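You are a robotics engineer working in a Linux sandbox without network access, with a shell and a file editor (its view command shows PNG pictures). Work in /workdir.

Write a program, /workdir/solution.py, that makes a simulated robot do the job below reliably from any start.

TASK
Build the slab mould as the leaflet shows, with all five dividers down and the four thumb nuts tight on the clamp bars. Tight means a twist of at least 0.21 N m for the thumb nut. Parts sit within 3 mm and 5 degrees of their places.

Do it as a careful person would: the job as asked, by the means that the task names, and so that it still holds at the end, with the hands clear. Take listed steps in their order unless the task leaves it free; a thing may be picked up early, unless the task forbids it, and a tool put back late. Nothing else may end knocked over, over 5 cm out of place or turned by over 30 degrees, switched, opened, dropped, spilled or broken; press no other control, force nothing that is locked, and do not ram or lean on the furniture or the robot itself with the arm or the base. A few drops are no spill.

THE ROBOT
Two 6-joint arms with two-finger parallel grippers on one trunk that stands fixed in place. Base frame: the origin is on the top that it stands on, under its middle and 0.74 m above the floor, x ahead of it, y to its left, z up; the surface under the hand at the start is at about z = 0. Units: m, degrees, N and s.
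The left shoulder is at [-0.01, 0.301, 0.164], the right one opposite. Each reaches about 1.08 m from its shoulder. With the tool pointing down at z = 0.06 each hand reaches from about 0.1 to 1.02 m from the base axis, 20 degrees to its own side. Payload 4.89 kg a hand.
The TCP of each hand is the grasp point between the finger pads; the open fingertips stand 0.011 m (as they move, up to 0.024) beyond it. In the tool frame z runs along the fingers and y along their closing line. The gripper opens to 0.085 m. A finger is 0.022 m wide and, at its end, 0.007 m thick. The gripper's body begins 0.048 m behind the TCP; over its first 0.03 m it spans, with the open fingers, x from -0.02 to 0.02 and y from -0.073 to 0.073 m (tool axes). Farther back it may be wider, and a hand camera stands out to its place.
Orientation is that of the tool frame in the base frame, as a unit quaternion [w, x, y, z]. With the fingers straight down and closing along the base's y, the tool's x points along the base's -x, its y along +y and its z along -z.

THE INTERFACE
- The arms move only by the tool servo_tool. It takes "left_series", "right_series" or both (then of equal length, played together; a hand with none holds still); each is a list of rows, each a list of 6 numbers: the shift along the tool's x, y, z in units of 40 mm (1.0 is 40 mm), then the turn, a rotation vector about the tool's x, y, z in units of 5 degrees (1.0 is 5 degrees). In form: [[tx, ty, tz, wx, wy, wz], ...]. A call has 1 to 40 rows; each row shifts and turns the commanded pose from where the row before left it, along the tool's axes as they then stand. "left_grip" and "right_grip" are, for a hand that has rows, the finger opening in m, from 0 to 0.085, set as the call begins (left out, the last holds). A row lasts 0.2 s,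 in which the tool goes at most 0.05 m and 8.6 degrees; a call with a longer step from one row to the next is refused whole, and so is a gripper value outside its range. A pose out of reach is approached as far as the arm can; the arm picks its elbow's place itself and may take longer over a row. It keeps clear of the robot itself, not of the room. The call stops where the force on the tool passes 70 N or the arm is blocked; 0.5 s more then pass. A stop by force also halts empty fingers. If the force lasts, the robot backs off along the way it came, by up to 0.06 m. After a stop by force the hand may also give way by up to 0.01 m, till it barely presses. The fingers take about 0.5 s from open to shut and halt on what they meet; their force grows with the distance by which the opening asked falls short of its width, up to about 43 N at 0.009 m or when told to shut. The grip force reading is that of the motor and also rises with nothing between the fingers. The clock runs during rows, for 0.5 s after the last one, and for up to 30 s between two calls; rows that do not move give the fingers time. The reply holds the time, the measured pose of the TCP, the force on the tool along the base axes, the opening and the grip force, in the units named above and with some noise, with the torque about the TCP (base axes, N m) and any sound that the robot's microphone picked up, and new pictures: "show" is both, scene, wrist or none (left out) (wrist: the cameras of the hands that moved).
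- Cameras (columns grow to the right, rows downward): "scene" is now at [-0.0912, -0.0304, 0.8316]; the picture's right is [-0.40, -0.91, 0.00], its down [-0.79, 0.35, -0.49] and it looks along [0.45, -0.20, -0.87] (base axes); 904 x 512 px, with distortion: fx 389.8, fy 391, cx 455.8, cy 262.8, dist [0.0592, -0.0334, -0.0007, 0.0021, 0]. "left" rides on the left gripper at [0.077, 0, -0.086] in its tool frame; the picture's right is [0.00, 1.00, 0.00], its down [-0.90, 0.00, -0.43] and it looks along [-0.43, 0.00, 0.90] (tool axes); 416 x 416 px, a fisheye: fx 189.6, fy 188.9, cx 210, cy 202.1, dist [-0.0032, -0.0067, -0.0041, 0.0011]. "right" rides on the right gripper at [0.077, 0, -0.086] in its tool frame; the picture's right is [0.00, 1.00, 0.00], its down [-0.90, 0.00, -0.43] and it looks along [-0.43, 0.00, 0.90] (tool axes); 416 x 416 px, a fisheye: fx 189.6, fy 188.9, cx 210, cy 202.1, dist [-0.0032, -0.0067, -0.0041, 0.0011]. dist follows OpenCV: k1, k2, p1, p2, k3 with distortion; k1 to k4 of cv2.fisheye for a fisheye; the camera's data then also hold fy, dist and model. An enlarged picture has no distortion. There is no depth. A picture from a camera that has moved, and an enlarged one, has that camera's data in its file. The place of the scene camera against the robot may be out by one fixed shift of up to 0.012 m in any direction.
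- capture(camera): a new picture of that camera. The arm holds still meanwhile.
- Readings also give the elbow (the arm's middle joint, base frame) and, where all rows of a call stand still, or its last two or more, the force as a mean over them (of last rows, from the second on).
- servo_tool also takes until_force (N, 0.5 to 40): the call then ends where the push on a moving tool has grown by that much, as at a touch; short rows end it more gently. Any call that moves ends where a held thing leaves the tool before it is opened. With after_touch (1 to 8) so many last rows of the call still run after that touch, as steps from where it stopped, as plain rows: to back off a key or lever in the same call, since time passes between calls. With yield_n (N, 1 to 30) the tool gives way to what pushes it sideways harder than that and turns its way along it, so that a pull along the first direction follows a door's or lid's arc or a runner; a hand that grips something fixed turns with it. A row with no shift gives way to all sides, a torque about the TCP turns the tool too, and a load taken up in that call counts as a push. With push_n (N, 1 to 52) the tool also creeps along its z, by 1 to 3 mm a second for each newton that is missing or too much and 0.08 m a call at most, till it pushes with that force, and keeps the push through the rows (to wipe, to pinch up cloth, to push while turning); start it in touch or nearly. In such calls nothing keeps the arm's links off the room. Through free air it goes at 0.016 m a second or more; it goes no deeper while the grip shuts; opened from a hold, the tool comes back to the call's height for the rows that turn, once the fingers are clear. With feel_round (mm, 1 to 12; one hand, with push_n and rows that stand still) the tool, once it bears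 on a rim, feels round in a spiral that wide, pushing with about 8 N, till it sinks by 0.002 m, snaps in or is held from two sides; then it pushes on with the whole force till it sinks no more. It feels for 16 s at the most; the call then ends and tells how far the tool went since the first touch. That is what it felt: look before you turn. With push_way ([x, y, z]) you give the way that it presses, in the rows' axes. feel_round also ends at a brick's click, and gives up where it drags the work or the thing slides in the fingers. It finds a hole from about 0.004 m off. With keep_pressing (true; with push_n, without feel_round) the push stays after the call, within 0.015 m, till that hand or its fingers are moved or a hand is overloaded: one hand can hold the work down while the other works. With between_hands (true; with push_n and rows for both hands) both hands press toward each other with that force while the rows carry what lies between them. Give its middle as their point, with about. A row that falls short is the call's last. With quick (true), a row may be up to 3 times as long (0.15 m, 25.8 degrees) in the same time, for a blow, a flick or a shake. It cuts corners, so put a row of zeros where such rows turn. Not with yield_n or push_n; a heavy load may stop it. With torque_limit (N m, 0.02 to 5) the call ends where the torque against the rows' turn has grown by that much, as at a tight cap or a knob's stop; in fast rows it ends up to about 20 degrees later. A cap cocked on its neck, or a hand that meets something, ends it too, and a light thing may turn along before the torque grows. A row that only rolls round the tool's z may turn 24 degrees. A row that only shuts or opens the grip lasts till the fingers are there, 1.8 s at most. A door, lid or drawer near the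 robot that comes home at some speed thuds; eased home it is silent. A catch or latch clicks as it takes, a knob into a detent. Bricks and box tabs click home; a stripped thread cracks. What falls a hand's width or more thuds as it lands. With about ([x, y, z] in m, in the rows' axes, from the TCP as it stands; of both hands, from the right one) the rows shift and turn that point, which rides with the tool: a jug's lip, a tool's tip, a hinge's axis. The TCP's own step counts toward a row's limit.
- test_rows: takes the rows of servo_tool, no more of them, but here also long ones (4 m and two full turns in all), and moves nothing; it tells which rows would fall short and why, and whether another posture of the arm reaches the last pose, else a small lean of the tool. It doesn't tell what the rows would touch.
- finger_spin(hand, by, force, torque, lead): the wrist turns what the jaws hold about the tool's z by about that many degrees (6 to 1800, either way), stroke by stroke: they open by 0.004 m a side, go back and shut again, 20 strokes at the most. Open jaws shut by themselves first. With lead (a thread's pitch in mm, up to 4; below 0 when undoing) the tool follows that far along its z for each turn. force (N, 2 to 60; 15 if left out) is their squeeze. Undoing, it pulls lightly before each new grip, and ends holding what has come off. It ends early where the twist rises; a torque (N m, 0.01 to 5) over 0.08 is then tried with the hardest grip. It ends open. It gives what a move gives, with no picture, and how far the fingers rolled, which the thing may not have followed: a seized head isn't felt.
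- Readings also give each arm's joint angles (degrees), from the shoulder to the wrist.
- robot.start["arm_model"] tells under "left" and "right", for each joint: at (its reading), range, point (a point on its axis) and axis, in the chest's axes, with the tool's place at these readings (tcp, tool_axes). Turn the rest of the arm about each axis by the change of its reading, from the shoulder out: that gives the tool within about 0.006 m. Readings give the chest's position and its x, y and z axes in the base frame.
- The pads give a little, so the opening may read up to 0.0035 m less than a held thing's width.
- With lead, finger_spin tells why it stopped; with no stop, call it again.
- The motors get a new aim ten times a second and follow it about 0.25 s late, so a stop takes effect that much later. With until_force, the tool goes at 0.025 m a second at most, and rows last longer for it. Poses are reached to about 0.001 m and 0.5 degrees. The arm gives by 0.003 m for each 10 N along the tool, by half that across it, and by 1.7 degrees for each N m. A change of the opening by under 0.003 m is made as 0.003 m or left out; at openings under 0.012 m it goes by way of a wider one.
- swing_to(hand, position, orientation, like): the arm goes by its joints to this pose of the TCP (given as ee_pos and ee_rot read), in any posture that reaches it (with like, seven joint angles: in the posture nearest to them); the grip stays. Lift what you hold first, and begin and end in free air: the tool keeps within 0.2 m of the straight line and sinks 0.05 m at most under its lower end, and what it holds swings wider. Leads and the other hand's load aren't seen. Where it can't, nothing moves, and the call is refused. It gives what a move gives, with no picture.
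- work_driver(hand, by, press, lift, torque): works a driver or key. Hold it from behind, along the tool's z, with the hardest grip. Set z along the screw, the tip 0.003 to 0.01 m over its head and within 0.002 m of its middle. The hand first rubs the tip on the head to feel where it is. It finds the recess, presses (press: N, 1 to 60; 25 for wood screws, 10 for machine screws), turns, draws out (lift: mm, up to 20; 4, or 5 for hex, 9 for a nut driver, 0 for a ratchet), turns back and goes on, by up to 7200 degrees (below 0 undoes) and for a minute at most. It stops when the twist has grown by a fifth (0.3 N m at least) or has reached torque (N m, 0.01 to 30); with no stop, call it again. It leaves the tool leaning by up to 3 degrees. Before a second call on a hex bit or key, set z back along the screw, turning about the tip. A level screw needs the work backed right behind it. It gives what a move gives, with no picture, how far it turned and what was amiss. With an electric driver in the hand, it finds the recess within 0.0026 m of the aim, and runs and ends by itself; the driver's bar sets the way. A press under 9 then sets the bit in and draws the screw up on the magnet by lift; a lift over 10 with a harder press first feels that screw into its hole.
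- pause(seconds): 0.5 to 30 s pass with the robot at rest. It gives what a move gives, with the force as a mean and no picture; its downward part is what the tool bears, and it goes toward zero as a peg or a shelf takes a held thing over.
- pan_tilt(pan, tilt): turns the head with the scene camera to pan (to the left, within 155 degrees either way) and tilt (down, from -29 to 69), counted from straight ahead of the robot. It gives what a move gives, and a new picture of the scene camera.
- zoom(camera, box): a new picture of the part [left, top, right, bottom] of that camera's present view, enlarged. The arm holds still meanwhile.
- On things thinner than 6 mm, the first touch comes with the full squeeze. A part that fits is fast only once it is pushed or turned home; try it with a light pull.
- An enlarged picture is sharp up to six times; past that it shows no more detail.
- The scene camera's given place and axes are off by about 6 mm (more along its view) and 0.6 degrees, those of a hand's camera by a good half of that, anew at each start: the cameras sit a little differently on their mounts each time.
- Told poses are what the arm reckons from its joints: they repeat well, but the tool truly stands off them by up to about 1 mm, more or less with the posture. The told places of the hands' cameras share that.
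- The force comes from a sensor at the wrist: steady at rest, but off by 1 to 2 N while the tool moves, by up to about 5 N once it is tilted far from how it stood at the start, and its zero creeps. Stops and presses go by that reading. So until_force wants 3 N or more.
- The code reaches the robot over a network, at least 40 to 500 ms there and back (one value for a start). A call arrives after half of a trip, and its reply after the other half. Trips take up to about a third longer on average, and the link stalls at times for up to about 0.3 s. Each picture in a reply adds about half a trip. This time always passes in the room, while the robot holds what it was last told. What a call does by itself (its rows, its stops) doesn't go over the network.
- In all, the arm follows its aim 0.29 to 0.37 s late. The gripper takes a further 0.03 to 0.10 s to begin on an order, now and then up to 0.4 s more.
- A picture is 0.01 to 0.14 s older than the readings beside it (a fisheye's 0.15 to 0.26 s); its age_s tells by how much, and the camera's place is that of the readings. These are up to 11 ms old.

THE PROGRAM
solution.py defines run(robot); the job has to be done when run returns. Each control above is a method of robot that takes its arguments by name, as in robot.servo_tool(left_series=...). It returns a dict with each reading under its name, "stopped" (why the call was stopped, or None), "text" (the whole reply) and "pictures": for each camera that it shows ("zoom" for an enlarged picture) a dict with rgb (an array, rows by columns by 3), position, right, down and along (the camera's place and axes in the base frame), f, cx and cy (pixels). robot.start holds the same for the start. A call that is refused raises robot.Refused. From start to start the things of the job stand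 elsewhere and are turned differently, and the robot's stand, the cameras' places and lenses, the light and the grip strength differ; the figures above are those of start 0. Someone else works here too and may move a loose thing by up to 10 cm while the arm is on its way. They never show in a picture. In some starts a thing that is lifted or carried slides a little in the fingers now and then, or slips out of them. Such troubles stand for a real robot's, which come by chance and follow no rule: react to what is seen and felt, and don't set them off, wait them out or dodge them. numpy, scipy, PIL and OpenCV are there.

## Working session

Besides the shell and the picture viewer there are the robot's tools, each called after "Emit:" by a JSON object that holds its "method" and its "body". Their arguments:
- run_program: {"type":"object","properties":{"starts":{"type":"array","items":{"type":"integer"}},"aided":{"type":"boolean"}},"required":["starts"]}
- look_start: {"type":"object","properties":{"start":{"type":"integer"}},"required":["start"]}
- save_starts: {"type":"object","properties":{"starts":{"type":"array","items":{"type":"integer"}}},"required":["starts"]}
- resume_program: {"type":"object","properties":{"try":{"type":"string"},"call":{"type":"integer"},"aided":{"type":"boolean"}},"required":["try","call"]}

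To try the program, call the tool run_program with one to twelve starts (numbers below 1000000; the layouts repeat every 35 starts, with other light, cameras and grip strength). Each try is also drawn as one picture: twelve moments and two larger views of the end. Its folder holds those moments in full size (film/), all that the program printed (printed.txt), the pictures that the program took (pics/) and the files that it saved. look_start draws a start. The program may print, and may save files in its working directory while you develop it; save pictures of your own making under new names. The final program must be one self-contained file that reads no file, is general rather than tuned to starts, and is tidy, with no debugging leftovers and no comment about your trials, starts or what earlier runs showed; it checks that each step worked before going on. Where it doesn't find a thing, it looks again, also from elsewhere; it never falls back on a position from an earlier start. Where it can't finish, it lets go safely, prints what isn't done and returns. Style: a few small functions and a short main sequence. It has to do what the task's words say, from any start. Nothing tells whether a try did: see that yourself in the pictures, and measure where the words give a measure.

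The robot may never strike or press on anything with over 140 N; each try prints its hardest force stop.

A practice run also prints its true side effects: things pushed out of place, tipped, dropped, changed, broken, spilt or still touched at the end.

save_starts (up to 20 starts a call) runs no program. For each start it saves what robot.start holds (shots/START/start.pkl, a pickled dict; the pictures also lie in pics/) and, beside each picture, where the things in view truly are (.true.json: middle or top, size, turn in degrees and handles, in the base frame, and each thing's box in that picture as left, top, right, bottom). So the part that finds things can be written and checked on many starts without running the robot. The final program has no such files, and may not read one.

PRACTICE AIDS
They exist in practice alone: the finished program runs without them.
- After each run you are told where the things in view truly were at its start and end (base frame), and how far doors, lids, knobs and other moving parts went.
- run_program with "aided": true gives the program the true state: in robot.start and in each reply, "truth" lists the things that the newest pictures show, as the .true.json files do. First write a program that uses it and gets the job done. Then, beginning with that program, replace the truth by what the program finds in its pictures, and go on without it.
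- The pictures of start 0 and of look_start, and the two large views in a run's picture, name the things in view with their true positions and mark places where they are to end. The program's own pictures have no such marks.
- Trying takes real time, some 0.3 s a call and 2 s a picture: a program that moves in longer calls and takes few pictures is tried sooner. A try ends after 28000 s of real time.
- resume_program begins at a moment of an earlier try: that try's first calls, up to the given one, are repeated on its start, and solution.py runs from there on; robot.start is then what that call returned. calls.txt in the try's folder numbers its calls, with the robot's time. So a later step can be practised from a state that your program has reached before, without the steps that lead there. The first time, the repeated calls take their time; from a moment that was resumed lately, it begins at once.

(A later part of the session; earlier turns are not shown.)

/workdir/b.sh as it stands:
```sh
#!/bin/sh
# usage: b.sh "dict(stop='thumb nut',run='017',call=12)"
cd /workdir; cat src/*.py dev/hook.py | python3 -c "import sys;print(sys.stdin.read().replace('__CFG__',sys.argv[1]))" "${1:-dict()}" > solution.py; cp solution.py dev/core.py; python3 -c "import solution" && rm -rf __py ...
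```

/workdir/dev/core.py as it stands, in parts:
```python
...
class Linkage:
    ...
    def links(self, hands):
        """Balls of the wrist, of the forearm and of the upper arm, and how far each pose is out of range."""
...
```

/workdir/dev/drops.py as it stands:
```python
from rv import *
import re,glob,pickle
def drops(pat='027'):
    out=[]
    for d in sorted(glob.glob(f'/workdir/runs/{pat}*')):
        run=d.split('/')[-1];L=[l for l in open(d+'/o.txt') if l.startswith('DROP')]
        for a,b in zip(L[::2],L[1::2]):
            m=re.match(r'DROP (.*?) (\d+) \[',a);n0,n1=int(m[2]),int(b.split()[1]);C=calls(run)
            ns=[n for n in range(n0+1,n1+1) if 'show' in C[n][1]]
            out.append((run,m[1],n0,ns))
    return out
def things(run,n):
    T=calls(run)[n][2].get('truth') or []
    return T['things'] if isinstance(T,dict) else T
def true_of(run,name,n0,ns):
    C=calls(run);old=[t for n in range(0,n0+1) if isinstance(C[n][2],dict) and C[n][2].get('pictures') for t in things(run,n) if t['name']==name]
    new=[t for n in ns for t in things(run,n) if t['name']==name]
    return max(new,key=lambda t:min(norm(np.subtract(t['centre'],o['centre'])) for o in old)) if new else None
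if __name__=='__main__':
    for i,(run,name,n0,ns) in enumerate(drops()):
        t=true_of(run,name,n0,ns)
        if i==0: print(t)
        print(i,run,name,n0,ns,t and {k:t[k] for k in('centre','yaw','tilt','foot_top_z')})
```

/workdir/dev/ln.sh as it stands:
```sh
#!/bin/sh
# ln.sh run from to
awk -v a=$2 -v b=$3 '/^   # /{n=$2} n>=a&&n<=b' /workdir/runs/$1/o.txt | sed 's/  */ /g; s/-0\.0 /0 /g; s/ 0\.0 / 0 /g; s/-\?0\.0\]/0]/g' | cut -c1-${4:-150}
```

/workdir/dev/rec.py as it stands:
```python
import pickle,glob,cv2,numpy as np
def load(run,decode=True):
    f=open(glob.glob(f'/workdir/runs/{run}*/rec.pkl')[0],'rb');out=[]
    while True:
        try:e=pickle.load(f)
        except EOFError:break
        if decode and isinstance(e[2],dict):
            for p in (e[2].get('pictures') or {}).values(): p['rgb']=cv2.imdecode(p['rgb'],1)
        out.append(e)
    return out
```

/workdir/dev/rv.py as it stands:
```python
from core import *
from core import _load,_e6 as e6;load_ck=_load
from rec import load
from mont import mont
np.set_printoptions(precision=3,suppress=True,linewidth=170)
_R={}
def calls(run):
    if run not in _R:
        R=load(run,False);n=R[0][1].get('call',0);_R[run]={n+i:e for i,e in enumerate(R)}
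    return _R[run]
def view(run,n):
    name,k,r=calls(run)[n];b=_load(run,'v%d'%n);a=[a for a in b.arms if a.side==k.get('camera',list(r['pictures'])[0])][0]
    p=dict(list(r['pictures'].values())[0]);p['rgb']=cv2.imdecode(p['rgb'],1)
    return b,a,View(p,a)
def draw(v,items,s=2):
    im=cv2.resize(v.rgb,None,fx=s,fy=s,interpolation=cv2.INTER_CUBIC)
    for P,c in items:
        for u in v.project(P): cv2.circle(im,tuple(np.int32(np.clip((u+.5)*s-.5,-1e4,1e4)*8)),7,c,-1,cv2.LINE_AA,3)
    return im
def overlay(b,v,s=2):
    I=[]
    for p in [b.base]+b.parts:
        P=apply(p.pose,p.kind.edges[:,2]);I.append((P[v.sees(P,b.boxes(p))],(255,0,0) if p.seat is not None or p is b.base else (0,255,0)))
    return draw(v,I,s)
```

```bash
cd /workdir && ls runs | tail -8 && python3 dev/sm.py 036 && dev/ln.sh 036_start67 1 40 200
```

```text
034_start32
035_start20
036_start35
036_start36
036_start38
036_start41
036_start45
036_start67
## 036_start35
  si@0 [look_round@0] !26 the base is not where it was; si@26 [look_round@26] !53 the base is not where it was; si@53 [look_round@53] !82 the base is not where it was; si@82 [look_round@82] !108 the base is not where it was; si@108 [look_round@108] !137 the base is not where it was; si@137 [look_round@137] !166 the base is not where it was; si@166 [look_round@166] !193 the base is not where it was; si@193 [look_round@193] !222 the base is not where it was; si@222 [look_round@222] !248 the base is not where it was; si@248 [look_round@248] !277 the base is not where it was; Not done. Still to be built in: 2 x side board, 2 x end board, 2 x long divider, 3 x cross divider, 2 x clamp bar, 4 x thumb nut END t 495.2 cpu 13
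## 036_start36
  si@0 [look_round@0] si@33 [wiggle@51] si@61 en@91 [slide@91] en@104 [slide@104] en@117 en@142 
 lo@166 [wiggle@192] lo@203 cr@239 [wiggle@258] cr@269 cr@295 cl@323 [wiggle@338] cl@349 
 th@373 th@404 th@432 th@459 [slide@459] th@471 [set_down@479] th@486 ba@t Done. All boards, dividers and bars are down, and the four thumb nuts are tight. END t 1508.8 cpu 74
## 036_start38
  si@0 [look_round@0] nw si@31 si@57 en@81 en@105 lo@132 lo@168 [wiggle@196] [wiggle@198] 
 cr@209 cr@238 cr@265 cl@293 cl@322 #330 STOP the held thing left the tool; !330 the left arm was stopped on its way (stopped in row 1 (left ; cl@332 [recover@332] nw tNone [put_aside@345] [set_down@345] cl@354 [recover@354] nw tNone [put_aside@372] [set_down@372] cl@379 [recover@379] nw tNone cl@389 
 th@414 th@443 th@470 th@500 !505 a thumb nut is not where it was seen; th@505 [look_round@505] th@525 
 ba@t Done. All boards, dividers and bars are down, and the four thumb nuts are tight. END t 1633.9 cpu 228
## 036_start41
  si@0 [look_round@0] si@33 [wiggle@52] si@62 [slide@62] si@74 [wiggle@91] en@101 [wiggle@118] en@129 
 lo@154 lo@190 cr@227 [wiggle@246] cr@257 cr@289 cl@316 cl@342 th@366 th@395 !400 a thumb nut has moved; th@401 th@432 [set_down@440] th@447 !461 the thumb nut is not in the fingers as it was; th@462 [put_aside@462] [set_down@462] th@469 th@498 [set_down@506] th@513 
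 ba@t Done. All boards, dividers and bars are down, and the four thumb nuts are tight. END t 1512.0 cpu 67
## 036_start45
  si@0 [look_round@0] nw si@33 si@58 en@87 [slide@87] en@100 [slide@100] en@112 [slide@112] en@124 en@151 
 lo@175 lo@211 [wiggle@236] [wiggle@240] [wiggle@243] cr@253 [wiggle@272] [wiggle@274] cr@285 [slide@285] cr@297 cr@325 
 cl@353 cl@377 [look_round@377] cl@401 th@427 th@456 th@483 th@511 #523 {'right hand out of reach, approached as far as the arm can': "row 1 (row 1: the arm would meet the robot's bo; !523 the right arm was stopped on its way (out of reach); th@524 [put_aside@524] !524 no room to put a thumb nut down; th@524 [put_aside@524] !524 no room to put a thumb nut down; th@524 [put_aside@524] !524 no room to put a thumb nut down; th@524 [put_aside@524] !524 no room to put a thumb nut down; th@524 [put_aside@524] !524 no room to put a thumb nut down; th@524 [put_aside@524] !524 no room to put a thumb nut down; th@524 [put_aside@524] !524 no room to put a thumb nut down; th@524 [put_aside@524] !524 no room to put a thumb nut down; th@524 [put_aside@524] !524 no room to put a thumb nut down; [put_aside@525] !525 no room to put a thumb nut down; #526 {'right hand out of reach, approached as far as the arm can': "row 1 (row 1: the arm would meet the robot's bo; #527 {'heard': 'thud'}; Not done. Still to be built in: 1 x thumb nut END t 1493.3 cpu 182
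## 036_start67
  si@0 [look_round@0] nw #23 {'the right upper arm leant on something, up to 21 N': ''}; #24 {'the right upper arm leant on something, up to 21 N': ''}; #25 {'the right upper arm leant on something, up to 21 N': ''}; si@33 si@58 [slide@58] si@70 
 en@97 en@122 lo@147 nw lo@156 [slide@156] lo@168 [set_down@176] lo@183 [slide@183] lo@195 lo@230 
 cr@266 cr@292 [wiggle@311] cr@322 cl@350 [wiggle@365] cl@376 [look_round@376] cl@399 [wiggle@420] 
 th@430 th@457 th@484 [slide@484] th@496 [slide@496] th@508 !508 no grip on a thumb nut; th@508 [recover@508] nw [look_round@521] !577 a fallen thumb nut is not to be seen; th@577 !577 no grip on a thumb nut; th@577 [recover@577] nw [look_round@590] tNone th@647 th@674 [look_round@674] th@694 !698 a thumb nut is not where it was seen; th@698 [look_round@698] th@718 !722 a thumb nut is not where it was seen; th@722 [look_round@722] th@744 !748 a thumb nut is not where it was seen; th@748 [look_round@748] th@768 !772 a thumb nut is not where it was seen; th@772 [look_round@772] th@792 !792 no grip on a thumb nut; th@792 [recover@792] nw [look_round@823] !880 a fallen thumb nut is not to be seen; th@880 [look_round@880] th@901 !905 a thumb nut is not where it was seen; th@905 [look_round@905] th@927 !931 a thumb nut is not where it was seen; th@931 [look_round@931] th@951 !951 no grip on a thumb nut; th@951 [recover@951] [look_round@997] !1053 a fallen thumb nut is not to be seen; th@1053 [look_round@1053] th@1073 !1073 no grip on a thumb nut; th@1073 [recover@1073] nw [look_round@1095] END t 2438.4 cpu 1116
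 # 1 t1 L 2 grip=0.085 [474.3 -20.3 379.9 | 0.1 0 0] F 0.3 -0.3 0 M 0.04 0.05 -0.01 w85.1 
 # 2 t2 L 1 LOOK [474.4 -20.4 379.8 | 0.1 0.1 0] F 0.47 -0.18 0.07 M 0.03 0.06 -0.01 w85.1 
 # 3 t3 R 1 grip=0.085 [404.3 -441.5 380.4 | 0.1 -0.1 0] F -0.2 0.6 -1.3 M -0.08 -0.03 -0.01 w85.1 
 # 4 t4 R 1 LOOK [404.2 -441.5 380.2 | 0.1 -0.1 0] F -0.3 0.53 -1.58 M -0.08 -0.05 -0.01 w85.1 
 # 5 t6 L 4 grip=0.085 [319.4 -0.1 379.9 | 0.1 -0.1 0] F 0.3 0.4 0.3 M -0.05 0.05 -0.01 w85.1 
 # 6 t7 L 1 LOOK [319.9 -0.4 379.9 | 0.1 0.1 0] F 0.27 0.17 0.25 M 0 0.05 -0.01 w85.1 
 # 7 t8 L 5 grip=0.085 [460.4 150.1 379.9 | 0.1 0.1 -0.1] F -0.1 -0.1 0.7 M 0 -0.01 0 w85.1 
 # 8 t10 L 1 LOOK [460.1 149.8 379.9 | 0.1 0.1 0] F -0.21 -0.07 0.54 M 0.01 -0.03 0 w85.1 
 # 9 t11 L 5 grip=0.085 [319.5 279.9 379.9 | 0.1 -0.2 -0.2] F 0.1 0.1 0.1 M 0.01 0.03 -0.02 w85.1 
 # 10 t12 L 1 LOOK [319.9 279.7 380.0 | 0.1 0.1 0] F 0.44 -0.09 -0.25 M 0 0.04 0 w85.1 
 # 11 t14 L 5 grip=0.085 [440.7 419.7 380.2 | 0.1 0.1 -0.3] F 0.3 -0.2 -0.5 M 0.03 0.03 0 w85.1 
 # 12 t15 L 1 LOOK [440.7 419.8 380.2 | 0.1 0.1 0] F 0.35 -0.26 -0.26 M 0.02 0.06 0 w85.1 
 # 13 t20 R 8 grip=0.085 [340.3 -119.5 380.2 | 0.1 -0.1 0] F 0.4 0 -0.9 M 0.01 0.05 -0.01 w85.1 
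 # 14 t21 R 1 LOOK [340.5 -119.7 380.1 | 0.1 -0.1 0.1] F 0.39 -0.2 -1.21 M 0.02 0.05 -0.01 w85.1 
 # 15 t23 R 5 grip=0.085 [460.0 -270.5 380.1 | 0.1 0 0.3] F 0.6 -0.4 -1.3 M 0.05 0.1 0 w85.1 
 # 16 t24 R 1 LOOK [460.1 -270.5 379.8 | 0.1 -0.1 0] F 0.07 0.16 -1.53 M 0.01 0.01 0 w85.1 
 # 17 t26 R 5 grip=0.085 [359.7 -419.8 380.5 | 0.1 -0.3 0.2] F 0.3 -0.6 -0.6 M 0.09 0.05 -0.01 w85.1 
 # 18 t27 R 1 LOOK [359.9 -419.7 380.5 | 0.1 -0.1 0] F 0.48 -0.65 -0.89 M 0.11 0.04 -0.01 w85.1 
!! TROUBLE the right arm has no free way
 # 19 t29 R 6 grip=0.085 [540.3 -570.7 380.1 | 0.1 0 0.1] F -0.1 1.0 -1.7 M -0.15 -0.01 0 w85.1 
 # 20 t30 R 1 LOOK [540.0 -570.3 380.1 | 0.1 -0.1 0] F -0.13 0.99 -1.46 M -0.15 -0.03 -0.01 w85.1 
!! TROUBLE the right arm has no free way
!! TROUBLE the right arm has no free way
!! TROUBLE the right arm has no free way
!! TROUBLE the right arm has no free way
!! TROUBLE the right arm has no free way
!! TROUBLE the right arm has no free way
> calibrate right
!! TROUBLE the right arm has no free way
 # 21 t34 R 13 grip=0.085 [468.3 -524.2 260.5 | -98.9 0.2 0.1] F 0.2 -0.5 -0.6 M 0.07 0.03 0.01 w85.1 
 # 22 t35 R 1 LOOK [468.4 -524.3 260.6 | -98.9 0.2 0.1] F 0.64 -0.24 -0.74 M 0.02 0.1 0.01 w85.1 
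!! TROUBLE the right arm has no free way
 # 23 t38 R 11 grip=0.085 [460.5 -528.4 220.1 | -18.9 0.2 0.2] F -0.1 -0.1 -0.1 M 0 -0.01 0 w85.1 EXTRA {'the right upper arm leant on something, up to 21 N': ''}
 # 24 t39 R 1 LOOK [460.5 -528.4 220.1 | -19.1 0.2 0.2] F -0.07 -0.05 -0.15 M 0 0.02 0.01 w85.1 EXTRA {'the right upper arm leant on something, up to 21 N': ''}
 # 25 t42 R 10 grip=0.085 [377.7 -424.1 220.1 | 60.9 0.1 -0.2] F 0.3 0.1 -0.7 M 0 0.05 0 w85.1 EXTRA {'the right upper arm leant on something, up to 21 N': ''}
 # 26 t42 R 1 LOOK [377.9 -424.2 220.1 | 60.7 0.1 -0.1] F 0.14 0.17 -0.56 M -0.04 0.02 0 w85.1 
 mould 1.00 [291.2 -452.7 0 | -5.5 0 0]
 mount [2.5 -1.8 -2.3 | -0.1 0.4 -0.2] [286.9 -452.3 0 | -5.2 0 0]
> calibrate left
 # 27 t45 R 9 [341.9 -316.4 620.6 | -0.1 -0.5 -0.2] F 0.6 -0.6 -0.9 M 0.08 0.09 -0.01 w85.1 
 # 28 t51 L 27 grip=0.085 [250.5 -408.8 198.7 | -145.4 0.1 -0.1] F 0.4 0.2 0.4 M -0.03 0.08 0 w85.1 
 # 29 t52 L 1 LOOK [250.5 -408.8 198.7 | -145.4 0 0] F 0.53 0.31 0.19 M -0.02 0.06 0 w85.1 
 # 30 t55 L 10 grip=0.085 [241.5 -408.0 159.8 | -65.5 0 0.3] F 0.3 0.6 0.2 M -0.08 0.04 0.01 w85.1 
 # 31 t56 L 1 LOOK [241.8 -408.0 159.6 | -65.6 0 0.3] F 0.44 0.49 0.1 M -0.04 0.06 0.01 w85.1 
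 # 32 t59 L 11 grip=0.085 [295.0 -325.4 220.7 | 14.7 -0.1 -0.1] F 0.5 0 0.2 M -0.01 0.07 -0.02 w85.1 
 # 33 t60 L 1 LOOK [294.8 -325.5 220.3 | 14.6 -0.1 -0.1] F 0.34 0.02 0.11 M -0.04 0.05 -0.02 w85.1 
 mould 1.00 [285.8 -452.7 0 | -5.5 0 0]
 mount [0.8 1.8 -0.9 | -0.2 0.2 0] [287.3 -451.0 0 | -5.3 0 0]
 room [566.9 -502.3 130.0 | 4.0 30.0 0] [661.6 -495.7 130.0 | 4.0 -8.7 0] [601.0 606.5 130.0 | 0 30.0 0] [696.0 606.5 130.0 | 0 -8.7 0] [1240.0 0 0.0 | 0 0.0 0] [740.0 749.0 178.0 | 0 0.0 0] [0.0 -148
 base [287.3 -451.0 0 | -5.3 0 0] clutter 2598
 stock side board [353.8 -245.1 0 | -4.3 0 0] [371.7 -173.5 0 | 178.2 0 0]
 stock end board [316.7 -123.4 0 | 5.1 0 0] [270.3 -51.8 0 | -174.1 0 0]
 stock long divider [235.3 -675.0 6.0 | -14.0 0 0] [243.3 -642.2 6.0 | -13.9 0 0]
 stock cross divider [212.9 -766.3 6.0 | -18.3 0 0] [227.2 -706.6 6.0 | -14.1 0 0] [224.8 -740.0 6.0 | -14.3 0 0]
 stock clamp bar [358.4 -842.0 0 | 0.8 0 0]
 stock thumb nut [444.2 -77.9 0 | 0 0 0] [522.6 -63.7 0 | 0 0 0] [509.5 -795.2 0 | 0 0.0 0] [279.2 115.4 0 | 0 0 0]
===== side board call 33 t 59.9 cpu 24
> inspect grip 0.2 left side board[371.7 -173.5 0 | 178.2 0 0] hand[0.0 0 53.0 | 180.0 0 0] o40
 # 34 t80 L 6 grip=0.06 [372.5 -174.1 138.5 | -1.9 0 -0.1] F -0.1 0 0.4 M 0.01 -0.02 -0.01 w60.5 
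 # 35 t81 L 1 LOOK [372.4 -174.2 138.6 | -1.9 0 0] F -0.08 0.07 0.24 M -0.01 -0.02 -0.01 w60.5 
 confirm end board[317.5 -123.1 0 | 4.9 0 0] 1.00
 confirm end board[270.4 -50.5 0 | -174.2 0 0] 1.00
 confirm side board[372.9 -172.8 0 | 178.1 0 0] 1.00
> take grip 0.2 left side board[372.9 -172.8 0 | 178.1 0 0] hand[0.0 0 53.0 | 180.0 0 0] o40
 # 36 t83 L 2 grip=0.04 [374.2 -173.2 93.3 | -1.9 0 0] F -0.3 -0.1 0.2 M 0.02 -0.04 0 w40.5 
 # 37 t85 L 1 until_force=6 [374.0 -173.1 54.0 | -1.9 0 0] F 0.1 0 0.3 M 0 0.02 0 w40.5 
 # 38 t86 L 1 LOOK [374.1 -173.2 54.1 | -1.9 0 0] F -0.18 0.06 0.37 M 0 -0.04 0 w40.5 
 confirm side board[373.1 -172.8 0 | 178.2 0 0] 1.00
 # 39 t87 L 1 grip=0.0 [374.0 -173.2 54.2 | -1.9 0 -0.1] F -0.26 -0.14 0.53 M -0.01 -0.13 -0.01 w26.0 
 # 40 t88 L 1 LOOK [374.1 -173.1 54.2 | -1.9 0 -0.1] F -0.11 -0.01 0.67 M 0.02 -0.21 0 w26.0 
```

```bash
cd /workdir && dev/ln.sh 036_start45 511 530 260; cat dev/mock.py
```

```text
 # 511 t1413 L 1 LOOK [257.6 -318.3 183.5 | -81.6 0.5 0] F 0.01 0 -0.31 M -0.01 0.01 -0.01 w59.9 
 mould 0.85 [338.1 -451.8 0 | -96.9 0 0] s0(-0.3 0.2 0.1) s1(-0.3 1.3 0.5) l1(0.0 -0.3 0.6) l0(0 -1.5 0.4) e1(0.1 0.5 -0.2) e0(1.4 0 -0.3)
===== thumb nut call 511 t 1413.3 cpu 78
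> inspect grip 0.2 right thumb nut[489.8 -723.7 0 | 0 0 0] hand[0.0 0 29.0 | -75.0 0 0] o44
 # 512 t1417 L 9 [134.3 7.2 380.3 | -60.3 -0.2 -0.1] F -0.1 -0.2 -0.1 M 0.03 0 0.0 w59.9 
 # 513 t1421 R 18 grip=0.06 [491.5 -723.0 113.9 | -74.6 0.3 0.2] F 0.1 -1.1 0.7 M 0.15 0.02 0.03 w59.9 
 # 514 t1422 R 1 LOOK [492.0 -723.1 114.1 | -74.6 0.1 0.2] F 0.17 -0.68 0.6 M 0.12 0.01 0.03 w59.9 
 confirm thumb nut[490.1 -724.4 0 | 0 0.0 0] 0.93
> take grip 0.2 right thumb nut[490.1 -724.4 0 | 0 0.0 0] hand[0.0 0 29.0 | -75.0 0 0] o44
 # 515 t1424 R 2 grip=0.044 [489.8 -724.9 68.6 | -75.0 -0.1 -0.1] F 0.7 -0.4 0.7 M 0.05 0.1 0.06 w44.0 
 # 516 t1427 R 1 until_force=6 [490.0 -724.8 28.9 | -75.0 -0.1 -0.1] F 0.5 -0.7 0.3 M 0.11 0.07 0.06 w44.0 
 # 517 t1428 R 1 LOOK [490.0 -724.8 29.0 | -75.0 -0.2 -0.1] F 0.59 -0.68 0.59 M 0.11 0.08 0.05 w44.0 
 confirm thumb nut[490.5 -724.3 0 | 0 0.0 0] 0.93
 # 518 t1430 R 1 grip=0.0 [490.0 -724.8 28.8 | -75.0 -0.2 -0.1] F 0.65 -0.66 0.58 M 0.13 0.07 0.07 w29.7 
 # 519 t1431 R 1 LOOK [490.0 -724.8 28.8 | -75.0 -0.2 -0.1] F 0.6 -0.65 0.62 M 0.11 0.06 0.07 w29.7 
 # 520 t1435 R 2 until_force=12 [489.9 -724.6 113.7 | -75.0 -0.2 -0.1] F 0.4 -0.5 -0.7 M 0.07 0.07 0.01 w29.7 
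> build_in plan 1.8 slot2 turn320 grip 0.2 right thumb nut[490.5 -724.3 0 | 0 0.0 0] hand[0.0 0 29.0 | -75.0 0 0] o44
 # 521 t1437 L 3 [113.5 125.1 380.6 | -60.3 -0.1 -0.1] F -0.2 -0.2 0.1 M 0.05 -0.01 -0.01 w59.9 
 # 522 t1440 R 10 [224.7 -560.3 153.2 | -136.9 -0.3 0] F 0.6 -0.9 0.7 M 0.16 0.09 0.04 w29.7 
 # 523 t1442 R 1 [206.3 -540.5 141.3 | -136.9 -0.3 0.1] F 0.6 -0.8 0 M 0.14 0.07 0.06 w29.7 EXTRA {'right hand out of reach, approached as far as the arm can': "row 1 (row 1: the arm would meet the robot's body; short by 0.014 m and 0 degrees)"}
!! TROUBLE the right arm was stopped on its way (out of reach)
> back_off
 # 524 t1443 R 1 until_force=15 [206.6 -540.7 154.0 | -136.9 -0.3 0.1] F 0.3 -0.7 -0.2 M 0.11 0.03 -0.01 w29.7 
===== thumb nut call 524 t 1443.1 cpu 79
> put_aside grip 0.2 right thumb nut[490.5 -724.3 0 | 0 0.0 0] hand[0.0 0 29.0 | -75.0 0 0] o44
!! TROUBLE no room to put a thumb nut down
> back_off
===== thumb nut call 524 t 1443.1 cpu 89
> put_aside grip 0.2 right thumb nut[206.0 -541.1 40.0 | -136.9 -0.3 0.1] hand[0.0 0 29.0 | -75.0 0 0] o44
!! TROUBLE no room to put a thumb nut down
> back_off
===== thumb nut call 524 t 1443.1 cpu 100
> put_aside grip 0.2 right thumb nut[206.0 -541.1 40.0 | -136.9 -0.3 0.1] hand[0.0 0 29.0 | -75.0 0 0] o44
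!! TROUBLE no room to put a thumb nut down
> back_off
===== thumb nut call 524 t 1443.1 cpu 111
> put_aside grip 0.2 right thumb nut[206.0 -541.1 40.0 | -136.9 -0.3 0.1] hand[0.0 0 29.0 | -75.0 0 0] o44
!! TROUBLE no room to put a thumb nut down
> back_off
===== thumb nut call 524 t 1443.1 cpu 121
> put_aside grip 0.2 right thumb nut[206.0 -541.1 40.0 | -136.9 -0.3 0.1] hand[0.0 0 29.0 | -75.0 0 0] o44
!! TROUBLE no room to put a thumb nut down
> back_off
===== thumb nut call 524 t 1443.1 cpu 131
> put_aside grip 0.2 right thumb nut[206.0 -541.1 40.0 | -136.9 -0.3 0.1] hand[0.0 0 29.0 | -75.0 0 0] o44
!! TROUBLE no room to put a thumb nut down
> back_off
===== thumb nut call 524 t 1443.1 cpu 141
> put_aside grip 0.2 right thumb nut[206.0 -541.1 40.0 | -136.9 -0.3 0.1] hand[0.0 0 29.0 | -75.0 0 0] o44
!! TROUBLE no room to put a thumb nut down
> back_off
===== thumb nut call 524 t 1443.1 cpu 151
> put_aside grip 0.2 right thumb nut[206.0 -541.1 40.0 | -136.9 -0.3 0.1] hand[0.0 0 29.0 | -75.0 0 0] o44
!! TROUBLE no room to put a thumb nut down
> back_off
===== thumb nut call 524 t 1443.1 cpu 161
> put_aside grip 0.2 right thumb nut[206.0 -541.1 40.0 | -136.9 -0.3 0.1] hand[0.0 0 29.0 | -75.0 0 0] o44
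!! TROUBLE no room to put a thumb nut down
> back_off
Giving up: no room to put a thumb nut down
 # 525 t1474 L 1 [113.5 124.9 380.5 | -60.3 0.1 -0.1] F -0.04 -0.22 -0.05 M 0.03 0 -0.02 w59.9 
> put_aside grip 0 right thumb nut[206.0 -541.1 40.0 | -136.9 -0.3 0.1] hand[0.0 0 29.0 | 0 0.0 0] o0
!! TROUBLE no room to put a thumb nut down
 # 526 t1486 R 3 until_force=5 [206.5 -540.7 139.6 | -136.9 -0.3 0.1] F 1.0 -0.2 0.6 M 0.04 0.12 0.04 w29.7 EXTRA {'right hand out of reach, approached as far as the arm can': "row 1 (row 1: the arm would meet the robot's body; short by 0.027 m and 0 degrees)"
 # 527 t1488 R 1 grip=0.0397 [206.5 -540.7 139.6 | -136.9 -0.3 0.1] F 0.8 -0.15 0.62 M 0.05 0.09 0.03 w39.5 EXTRA {'heard': 'thud'}
 # 528 t1492 R 2 until_force=15 [206.4 -540.3 224.2 | -136.9 -0.3 0.1] F 0.3 -1.0 -0.3 M 0.17 0.04 -0.02 w39.5 
 # 529 t1493 R 2 [206.3 -540.1 279.7 | -136.9 -0.4 0.2] F 0.1 -0.5 -0.1 M 0.08 0 0.03 w39.5 
Not done. Still to be built in: 1 x thumb nut
END t 1493.3 cpu 182
import core,sys,pickle,time,traceback
from core import *
from core import _e6 as e6,_fmt
from layouts import truth
ROOMS=pickle.load(open('/workdir/dev/rooms.pkl','rb'))
V='-v' in sys.argv
LOG=[]
def say(*a):
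    LOG.append(' '.join(map(str,a)))
    if V: print(*a)
class R:
    class Refused(Exception): pass
class FV:
    def __init__(s,a): s.hand=a.aim; s.arm=a
def setpose(a,T):
    x,y,z,w=Rotation.from_matrix((T@TOOL)[:3,:3]).as_quat();a.readings[a.side+'_ee_rot']=[w,x,y,z];a.readings[a.side+'_ee_pos']=T[:3,3].tolist();a.aim=T
ST={}
def follow(a,poses,grip=None,**o):
    if grip is not None: a.readings[a.side+'_gripper_width']=grip or ST['w']
    b=ST['b'];ST['rows']+=len(poses)
    if 'true' in ST and ST['true']:
        balls=a.linkage.balls(poses,a.opening)[0][:,-19:]
        d=box_overlap(balls,ST['true']()).max()
        if d>0: say('TOUCH%s%.0f'%(a.side[0],d*1e3))
    setpose(a,poses[-1])
Arm.follow=follow
Arm.look=lambda a:FV(a)
def refresh(b,v,p): ST['w']=p.kind.width;return True
Bench.refresh=refresh
Bench.confirm=lambda b,v,p,*a:refresh(b,v,p)
Bench.track_mould=lambda b,*a:ST.__setitem__('w',.026) or True
Bench.sits=lambda *a:True
core.measure_hold=lambda a,v:setattr(a.held,'pose',v.hand@a.hold)
core.held_nut=lambda a,v:(v.hand@a.hold,1)
def lower(b,a,seat):
    line_up(b,a,seat,(RIM if a.held.kind in(END,LONG,CROSS) else STUD_TOP)+.005);a.move(b.base.pose@seat@inv(a.hold))
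core.lower_in=core.start_nut=lower;core.spin_tight=lambda a:True;core.press_home=lambda *a:0.
core.survey=lambda b,k:len(list(look_about(b,b.base.pose,.21,2,.02)))==2 or say("NOSURVEY")
def mock_cal(bench,arm):
    old=core.refine;core.refine=lambda *a:(np.zeros(9),np.ones(3))
    FV.camera=np.eye(4);FV.sees=lambda s,p,*a:np.ones(len(p),bool)
    try: CAL(bench,arm)
    finally: core.refine=old
CAL=core.calibrate;core.calibrate=mock_cal
def room_of(s,B):
    room=ROOMS[s];lf=[r for r in room if r[1][0]<.01];walls=[r for r in room if r[1][0]>.01]
    leaves=[(pose(.075,0,.13,pitch=30),.15),(pose(.17,0,.13,pitch=-8.7),.132)]
    if not lf or s==7: lf=[(pose(.516,B[1,3])@l,np.array([.004,.218,h])) for l,h in leaves]
    if not any(h[0]<1 for _,h in walls): walls.append((pose(lf[0][0][0,3]+.645),np.array([.53,2,2])))
    if not any(h[1]<1 for _,h in walls): walls.append((pose(0,-1.49 if B[1,3]<-.4 else -1.335),np.array([2,.495,2])))
    far=[T[0,3]-.5 for T,h in walls if h[0]<1][0];right=[T[1,3]+.5 for T,h in walls if h[1]<1][0]
    lf=lf+[(pose(far-.215,right+1.6)@l,np.array([.004,.218,h])) for l,h in leaves]
    return lf+walls+[(pose(far,B[1,3]+1.2,.178),np.array([.055,1,.025]))]
def one(s,jig=None):
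    LOG.clear();r=R();r.start=pickle.load(open(f'/workdir/shots/{s}/start.pkl','rb'));T=truth(s)
    t=[t for t in T if 'base' in t['name']][0];B=pose(*t['centre'][:2],0,t['yaw']);room=room_of(s,B)
    parts=[Part(k,pose(*t['centre'][:2],k.foot,t['yaw'])) for k in ORDER for t in T if t['name']==k.name]
    base=Part(BASE,B)
    if s==32: parts.append(Part(NUT,pose(.672,-.781)))
    if jig: jig(base,parts,room)
    ST.clear();ST['rows']=0;ST['w']=.026
    ST['true']=lambda:[(base.pose@pose(x,y,STUD_TOP/2),np.array([.004,.004,STUD_TOP/2])) for x,y,_ in STUDS]+room
    init=Bench.__init__
    def make(b,robot): init(b,robot);ST['b']=b
    def stock(b,views):
        if not b.parts:
            b.parts=parts[:]
            for p in parts: b.put(p,p.pose)
    def fbr(b,v): b.base=base;b.room=room
    Bench.__init__=make;Bench.take_stock=stock;core.find_base_and_room=fbr;core.find_room=lambda *a:room
    t0=time.process_time()
    try: core._run(r)
    except Trouble as e: say('FAILED',e)
    finally: Bench.__init__=init
    b=ST['b']
    print(s,'OK ' if len(b.built())==15 else 'BAD%d'%len(b.built()),'cpu%.0f rows%d'%(time.process_time()-t0,ST['rows']),*([] if V else LOG),flush=True)
    return b
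G=core.__dict__
def short(plan): return '%s%s%.1f'%({'clamp bar':'b','thumb nut':'n'}.get(plan.grip.part.kind.name,plan.grip.part.kind.name[0]),plan.grip.arm.side[0].upper(),plan.cost)
core._trace(G,'build_in',lambda b,p:say(_fmt(p) if V else short(p)) if V or p.cost>1.6 else None)
core._trace(G,'slide',lambda b,g,T:say('SLIDE%s%.1f'%(g.arm.side[0],g.cost),np.round((T-b.base.pose)[:2,3]*1e3).astype(int).tolist(),round(wrap(yaw_of(T)-yaw_of(b.base.pose)))))
core._trace(G,'set_down',lambda b,g,T:say('SET%s%.1f'%(g.arm.side[0],g.cost),g.part.kind.name.split()[-1],*([_fmt(g),e6(T)] if V else [])))
core._trace(G,'back_off',lambda *a:say('BACK(%s)'%ST.get('last')))
core._trace(Trouble,'__init__',lambda s,*a:(ST.__setitem__('last',a[0]),V and print('  !',*a)))
core.print=lambda *a:a[0].startswith("Done") or say(*a)
NB=[0]
def _limit(*a):
    NB[0]+=1
    if NB[0]>1: NB[0]=0;raise Trouble("limit")
core._trace(G,"back_off",None,_limit)
if __name__=='__main__':
    for s in [int(a) for a in sys.argv[1:] if a.isdigit()] or range(35): one(s)
```

```bash
cd /workdir && ./b.sh && cd dev && cat > q1.py <<'E'
from rv import *
C=calls('036_start67')
for n in (20,22,23,24,25,26):
    r=C[n][2];print(n,r['right_joint angles'],r['right_elbow'],r['left_joint angles'],r['left_ee_pos'],r['left_elbow'])
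print(C[23][2]['text'][:1500])
b,a,v=view('036_start67',24)
print([e6(T) for T,h in b.room],[h for T,h in b.room])
w,f,u,ex=a.linkage.links(np.array([a.pose]))
print(u,f,w)
E
python3 q1.py; ls ../runs/036_start67 ../runs/036_start67/film; cat ../runs/036_start67/printed.txt | head
```

```text
20 [-32.9, -0.8, 0.0, 86.0, 85.3, 90.0, -32.9] [0.0588, -0.4109, 0.5889] [-20.6, -18.0, 0.0, 100.1, 82.0, 90.0, -20.5] [0.4408, 0.4197, 0.3802] [-0.0611, 0.3671, 0.5679]
22 [-33.0, -11.5, 0.0, 113.0, 101.5, 89.8, 65.9] [-0.007, -0.368, 0.5802] [-20.6, -18.1, 0.0, 100.1, 82.0, 90.0, -20.5] [0.4407, 0.4198, 0.3802] [-0.0611, 0.3671, 0.5679]
23 [-34.1, -10.9, 0.0, 118.6, 107.5, 89.8, -15.2] [-0.003, -0.369, 0.581] [-20.6, -18.1, 0.0, 100.1, 82.0, 90.0, -20.5] [0.4406, 0.4198, 0.3802] [-0.0611, 0.3671, 0.5679]
24 [-34.1, -10.9, 0.0, 118.6, 107.5, 89.8, -15.0] [-0.003, -0.369, 0.581] [-20.6, -18.1, 0.0, 100.1, 82.0, 90.0, -20.5] [0.4406, 0.4198, 0.3802] [-0.0611, 0.3671, 0.5679]
25 [-25.6, -27.6, 0.0, 129.2, 101.8, 90.1, -86.5] [-0.1139, -0.329, 0.541] [-20.6, -18.0, 0.0, 100.1, 82.0, 90.0, -20.5] [0.4407, 0.4198, 0.3802] [-0.0611, 0.3671, 0.5679]
26 [-25.6, -27.5, 0.0, 129.1, 101.7, 90.1, -86.4] [-0.1139, -0.329, 0.541] [-20.6, -18.1, 0.0, 100.1, 82.0, 90.0, -20.5] [0.4407, 0.4198, 0.3802] [-0.0611, 0.3671, 0.5679]
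time_s: 37.7
left_ee_pos: [0.4406, 0.4198, 0.3802]
left_ee_rot: [0.0, -0.001, 1.0, 0.0]
left_wrist_force: [0.3, -0.6, -0.3]
left_moment: [0.08, 0.04, 0.01]
left_gripper_width: 0.0851
left_finger_force: 0.0
left_joint angles: [-20.6, -18.1, 0.0, 100.1, 82.0, 90.0, -20.5]
left_elbow: [-0.0611, 0.3671, 0.5679]
right_ee_pos: [0.4605, -0.5284, 0.2201]
right_ee_rot: [-0.001, 0.164, 0.986, 0.002]
right_wrist_force: [-0.1, -0.1, -0.1]
right_moment: [0.0, -0.01, 0.0]
right_gripper_width: 0.0851
right_finger_force: 0.0
right_joint angles: [-34.1, -10.9, 0.0, 118.6, 107.5, 89.8, -15.2]
right_elbow: [-0.003, -0.369, 0.581]
right joints allow a turn about the tool's z of: [190.0, -160.0]
the right upper arm leant on something, up to 21 N
chest position: [0.0001, 0.0001, 0.1639]
chest axes: [[1.0, 0.0, 0.0001], [0.0, 1.0, -0.0002], [-0.0001, 0.0002, 1.0]]
head pan, tilt: [-39.8, 55.8]
['[567.6 -506.1 130.0 | 4.0 30.0 0.0]', '[662.4 -499.4 130.0 | 4.0 -8.7 0.0]', '[599.0 604.5 130.0 | 0.0 30.0 0.0]', '[694.0 604.5 130.0 | 0.0 -8.7 0.0]', '[1238.0 0.0 0.0 | 0.0 0.0 0.0]', '[738.0 744.7 178.0 | 0.0 0.0 0.0]', '[0.0 -1488.6 0.0 | 0.0 0.0 0.0]'] [array([0.004, 0.218, 0.15 ]), array([0.004, 0.218, 0.132]), array([0.004, 0.218, 0.15 ]), array([0.004, 0.218, 0.132]), array([0.53, 2.  , 2.  ]), array([0.055, 1.   , 0.025]), array([2.   , 0.495, 2.   ])]
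[[[ 0.135 -0.305  0.164  0.088]
  [ 0.13  -0.302  0.193  0.088]
  [ 0.126 -0.299  0.223  0.088]
  [ 0.12  -0.295  0.262  0.088]
  [ 0.112 -0.29   0.311  0.088]
  [ 0.101 -0.283  0.38   0.088]
  [ 0.086 -0.273  0.478  0.088]
  [ 0.07  -0.263  0.582  0.088]]] [[[ 0.308 -0.581  0.462  0.062]
  [ 0.256 -0.547  0.482  0.065]
  [ 0.203 -0.513  0.502  0.067]
  [ 0.151 -0.479  0.522  0.07 ]
  [ 0.099 -0.445  0.542  0.072]
  [ 0.047 -0.411  0.562  0.074]
  [-0.005 -0.377  0.582  0.077]]] [[[ 0.419 -0.502  0.462  0.05 ]
  [ 0.377 -0.475  0.462  0.058]
  [ 0.352 -0.513  0.462  0.058]
  [ 0.33  -0.548  0.462  0.058]]]
../runs/036_start67:
calls.txt
ck.pkl
film
film.png
o.txt
pics
printed.txt
rec.pkl
solution.py

../runs/036_start67/film:
00_0s.png
01_59s.png
02_112s.png
03_200s.png
04_351s.png
05_512s.png
06_788s.png
07_1088s.png
08_1397s.png
09_1768s.png
10_2066s.png
11_2438s.png
```

```bash
cd /workdir; grep -l "leant on" runs/*/o.txt; grep -h "leant on" runs/*/o.txt | cut -c1-220 | head -30
```

```text
runs/015_start7/o.txt
runs/032_start13/o.txt
runs/036_start67/o.txt
   # 22 t51 L 20  221.6 -150.9 151.2 (-91.9 0.5 0.3) F [3.9, -0.1, 6.3] M [0.3, 0.07, 0.56] w26.4  {'the right upper arm leant on something, up to 6 N': ''}
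   # 24 t53 L 2  219.3 -146.8 149.0 (-92.6 -0.3 -0.2) F [8.1, -2.8, 6.1] M [0.24, 0.04, 0.85] w26.8  {'the right upper arm leant on something, up to 7 N': ''}
   # 26 t55 L 2 {'until_force': 8} 218.9 -146.8 140.3 (-92.6 -0.3 0.2) F [3.4, -0.1, -2.2] M [0.07, 0.02, 0.5] w26.8 stopped in row 1 (left hand): the force on the tool changed by as much as was asked; the commanded pose
   # 28 t56 L 2  216.3 -144.7 143.9 (-93.4 -0.3 -0.4) F [7.5, -1.1, -4.0] M [0.31, 0.01, 1.05] w27.1  {'the right upper arm leant on something, up to 7 N': ''}
   # 29 t58 L 2 {'until_force': 8} 217.0 -145.1 140.0 (-93.1 -0.9 -0.4) F [2.2, -0.1, -2.2] M [0.05, 0.06, 0.33] w27.1 stopped in row 1 (left hand): the force on the tool changed by as much as was asked; the commanded po
   # 31 t59 L 2  215.9 -144.4 144.5 (-92.8 -0.0 -0.2) F [6.8, 1.5, -4.4] M [0.28, 0.02, 0.89] w27.1  {'the right upper arm leant on something, up to 7 N': ''}
   # 32 t61 L 2 {'until_force': 8} 216.1 -144.9 140.2 (-92.8 -0.9 -0.2) F [4.0, -1.0, -2.1] M [0.08, 0.0, 0.6] w27.1 stopped in row 1 (left hand): the force on the tool changed by as much as was asked; the commanded pose
   # 34 t63 L 2  216.3 -145.0 144.1 (-93.7 0.1 -0.5) F [8.2, 3.8, -3.3] M [0.22, -0.02, 1.14] w27.6  {'the right upper arm leant on something, up to 9 N': ''}
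   # 35 t64 L 2 {'until_force': 8} 216.8 -145.6 140.2 (-93.3 -0.5 -0.5) F [2.7, 0.1, -2.3] M [0.1, 0.06, 0.39] w27.1 stopped in row 1 (left hand): the force on the tool changed by as much as was asked; the commanded pose
   # 37 t66 L 2  216.4 -144.7 144.2 (-93.2 -0.0 -0.3) F [5.2, -1.6, -4.1] M [0.33, -0.01, 0.77] w27.1  {'the right upper arm leant on something, up to 5 N': ''}
   # 38 t67 L 2 {'until_force': 8} 216.7 -144.5 140.3 (-93.0 -0.9 -0.2) F [3.1, -1.3, -2.0] M [0.09, -0.02, 0.5] w27.1 stopped in row 1 (left hand): the force on the tool changed by as much as was asked; the commanded po
   # 40 t69 L 2  216.4 -144.5 143.5 (-93.3 0.2 -0.0) F [6.7, 1.2, -3.6] M [0.36, -0.06, 0.96] w27.1  {'the right upper arm leant on something, up to 7 N': ''}
   # 41 t70 L 2 {'until_force': 8} 216.3 -144.5 140.0 (-92.7 -0.7 -0.2) F [2.3, -0.6, -2.1] M [0.11, 0.06, 0.36] w27.1 stopped in row 1 (left hand): the force on the tool changed by as much as was asked; the commanded po
   # 43 t72 L 2  217.5 -144.6 143.7 (-93.4 0.0 0.2) F [6.9, 2.1, -4.4] M [0.36, -0.05, 0.96] w27.1  {'the right upper arm leant on something, up to 8 N': ''}
   # 44 t73 L 2 {'until_force': 8} 217.7 -144.9 140.3 (-93.3 -0.8 0.0) F [4.2, -0.5, -2.2] M [0.06, 0.0, 0.64] w27.1 stopped in row 1 (left hand): the force on the tool changed by as much as was asked; the commanded pose
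   # 46 t75 L 1  217.2 -145.0 140.5 (-93.2 -0.8 0.2) F [5.8, 2.2, -2.0] M [-0.03, 0.02, 0.83] w27.1  {'the right upper arm leant on something, up to 6 N': ''}
   # 47 t77 L 1 {'left_grip': 0.038} 217.7 -144.9 140.8 (-92.8 -0.7 0.1) F [-0.3, -0.4, -0.1] M [0.06, -0.03, 0.02] w37.9  {'the right upper arm leant on something, up to 6 N': ''}
   # 356 t514 R 5  [583.4 -399.6 120.0 | -15.3 26.2 -0.1] F -0.5 1.2 0.7 M -0.15 -0.13 0.06 w29.6 STOP the arm was blocked (hand on something outside) EXTRA {'the right wrist leant on something, up to 89 N': '', 'hardest
   # 414 t603 R 2 grip=0.085 [508.2 -458.6 222.0 | -25.9 -0.5 0.5] F 0.5 1.0 0.4 M -0.09 0.08 0.02 w85.2 STOP the arm was blocked EXTRA {'the right forearm leant on something, up to 27 N': '', 'hardest press of base, tru
   # 415 t605 R 8 grip=0.085 [644.1 -421.5 239.2 | 34.3 0.3 -0.2] F 0.3 0.1 0.4 M 0.0 0.04 0.01 w85.2  EXTRA {'the right forearm leant on something, up to 10 N': '', 'hardest press of base, trunk or arm so far': '83 N'}
   # 23 t38 R 11 grip=0.085 [460.5 -528.4 220.1 | -18.9 0.2 0.2] F -0.1 -0.1 -0.1 M 0.0 -0.01 0.0 w85.1  EXTRA {'the right upper arm leant on something, up to 21 N': ''}
   # 24 t39 R 1 LOOK [460.5 -528.4 220.1 | -19.1 0.2 0.2] F -0.07 -0.05 -0.15 M 0.0 0.02 0.01 w85.1  EXTRA {'the right upper arm leant on something, up to 21 N': ''}
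   # 25 t42 R 10 grip=0.085 [377.7 -424.1 220.1 | 60.9 0.1 -0.2] F 0.3 0.1 -0.7 M 0.0 0.05 0.0 w85.1  EXTRA {'the right upper arm leant on something, up to 21 N': ''}
```

```bash
cd /workdir/dev && cat w1.py f0.py layouts.py | head -80; ls ../runs | tr '\n' ' '
```

```text
from rv import *
import glob,sys
def first_views(run):
    C=calls(run);ns=[]
    for n in sorted(C):
        if n and 'show' in C[n][1]:
            r=C[n][2];side=list(r['pictures'])[0]
            if r[side+'_ee_pos'][2]<.37: break
            ns.append(n)
    return [view(run,n)[2] for n in ns]
RUNS='024_start11 024_start4 025_start8 026_start12 026_start2 026_start27 026_start5 027_start13 027_start16 027_start22 027_start7'.split()
if __name__=='__main__':
  for run in RUNS:
    V=first_views(run)
    far=[(round(T[0,3]*1e3),round(s,2)) for v in V for s,T in match_outline(v,'pale',pose(.6,v.told[1,3]),[(0,0,0,1,.25,1)],[0],.7) if T[0,3]>.64]
    right=[(round(T[1,3]*1e3),round(s,2)) for v in V for s,T in match_outline(v,'pale',pose(.35,v.told[1,3]-.3),[(0,0,1,-1,.5,1)],[0],.7)]
    from collections import Counter
    print(run,len(V),Counter(round(x,-1) for x,s in far),Counter(round(x,-1) for x,s in right))
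    if run=='027_start13': mont([v.rgb for v in V],4)
from drops import *
import sys,time,core
D=drops()+[('028_start16','long divider',0,list(range(508,517,2)))];ims=[];lab=[]
for i in eval(sys.argv[1]):
    run,name,n0,ns=D[i]
    if 'nut' in name: continue
    t=true_of(*D[10 if i==30 else i]);V=[view(run,n) for n in ns];b=V[-1][0];V=[v for _,_,v in V];k=[k for k in ORDER if k.name==name][0]
    t0=time.time();F=sorted(find_lying(V,k,b.boxes()),key=lambda f:-f[0]);T=None
    if not F: print(i,name,'none');continue
    S=F[0][1] if T is None else T;c=k.box(S)[0][:3,3];oth=[f[0] for f in F if norm(k.box(f[1])[0][:3,3]-c)>.008]
    print(i,name,'trust %.2f next %.2f'%(F[0][0],(oth+[0])[0]),'err',((c-t['centre'])*1e3).round(1),'yaw %.1f'%wrap(yaw_of(S)-t['yaw'],180),'tilt %.0f/%d'%(tilt_of(S),t['tilt']),*['%.2f%s'%(f[0],((k.box(f[1])[0][:3,3]-t['centre'])*1e3).round()) for f in F if norm(k.box(f[1])[0][:3,3]-c)>.008][:2],'%.1fs'%(time.time()-t0))
    v=min(V,key=lambda v:norm(v.project(np.array(t['centre']))-[208,150]));E=np.concatenate([strokes(e/MM,closed=False) for e in box_edges(k)[0]])[:,2]
    im=draw(v,[(apply(S,E),(255,0,0)),(apply(S,k.edges[:,2]),(0,255,0))]);ims.append(cv2.getRectSubPix(im,(440,440),tuple(map(float,2*v.project(np.array(t['centre']))))));lab.append(i)
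mont(ims,5,320,labels=lab)
import json,glob,numpy as np,cv2,pickle
def truth(s):
    T={}
    for c in ['scene','left','right']:
        for t in json.load(open(f'/workdir/shots/{s}/pics/000_{c}.true.json'))['things']:
            T[(t['name'],tuple(t['centre']))]=t
    return list(T.values())
if __name__=='__main__':
    ims=[]
    for s in range(35):
        T=truth(s)
        from collections import Counter
        d=pickle.load(open(f'/workdir/shots/{s}/start.pkl','rb'))
        b=[t for t in T if 'base' in t['name']][0]
        print(s,len(T),b['centre'],b['yaw'],sorted(set((t['name'],tuple(t['size']),t['tilt']) for t in T)) if s==0 else len(set((t['name'],tuple(t['size']),t['tilt']) for t in T+truth(0))),d['left_ee_pos'],d['right_ee_pos'],d['head pan, tilt'],d['chest position'],d['pictures']['scene']['position'])
        im=np.full((240,360,3),255,np.uint8)
        P=lambda x,y:(int(120-y*250),int(225-x*250))
        for t in T:
            c=t['centre'];a=np.radians(t['yaw']);u=np.array([np.cos(a),np.sin(a)]);v=np.array([-u[1],u[0]])
            pts=[P(*(np.array(c[:2])+i*u*t['size'][0]/2+j*v*t['size'][1]/2)) for i,j in[(1,1),(1,-1),(-1,-1),(-1,1)]]
            col={'sl':(0,0,0),'si':(0,128,255),'en':(0,200,0),'cl':(0,0,160),'lo':(128,128,128),'cr':(255,0,0),'th':(255,0,255)}.get(t['name'][:2],(0,255,255))
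            cv2.polylines(im,[np.array(pts)],True,col,1)
        cv2.circle(im,P(.06,.42),18,(0,0,0));cv2.circle(im,P(.06,-.42),18,(0,0,0));cv2.circle(im,P(0,0),3,(0,0,0))
        cv2.putText(im,str(s),(5,20),0,.6,(0,0,0));cv2.rectangle(im,(0,0),(359,239),(200,200,200))
        ims.append(im)
    cv2.imwrite('/workdir/dev/layouts.png',np.vstack([np.hstack(ims[i*5:i*5+5]) for i in range(7)]))
002_start1 004_start0 005_start0 006_start0 007_start0 008_start0 009_start1 010_start26 011_start16 011_start22 011_start25 011_start26 011_start3 011_start9 012_start26 013_start0 013_start14 013_start6 014_start22 015_start7 016_start7 017_start7 018_start7 019_start7 020_start7 021_start7 022_start7 023_start7 024_start11 024_start12 024_start2 024_start4 025_start12 025_start13 025_start2 025_start5 025_start8 026_start12 026_start2 026_start27 026_start5 027_start13 027_start16 027_start22 027_start7 028_start16 029_start16 030_start16 031_start13 032_start13 033_start27 034_start20 034_start32 035_start20 036_start35 036_start36 036_start38 036_start41 036_start45 036_start67 
```

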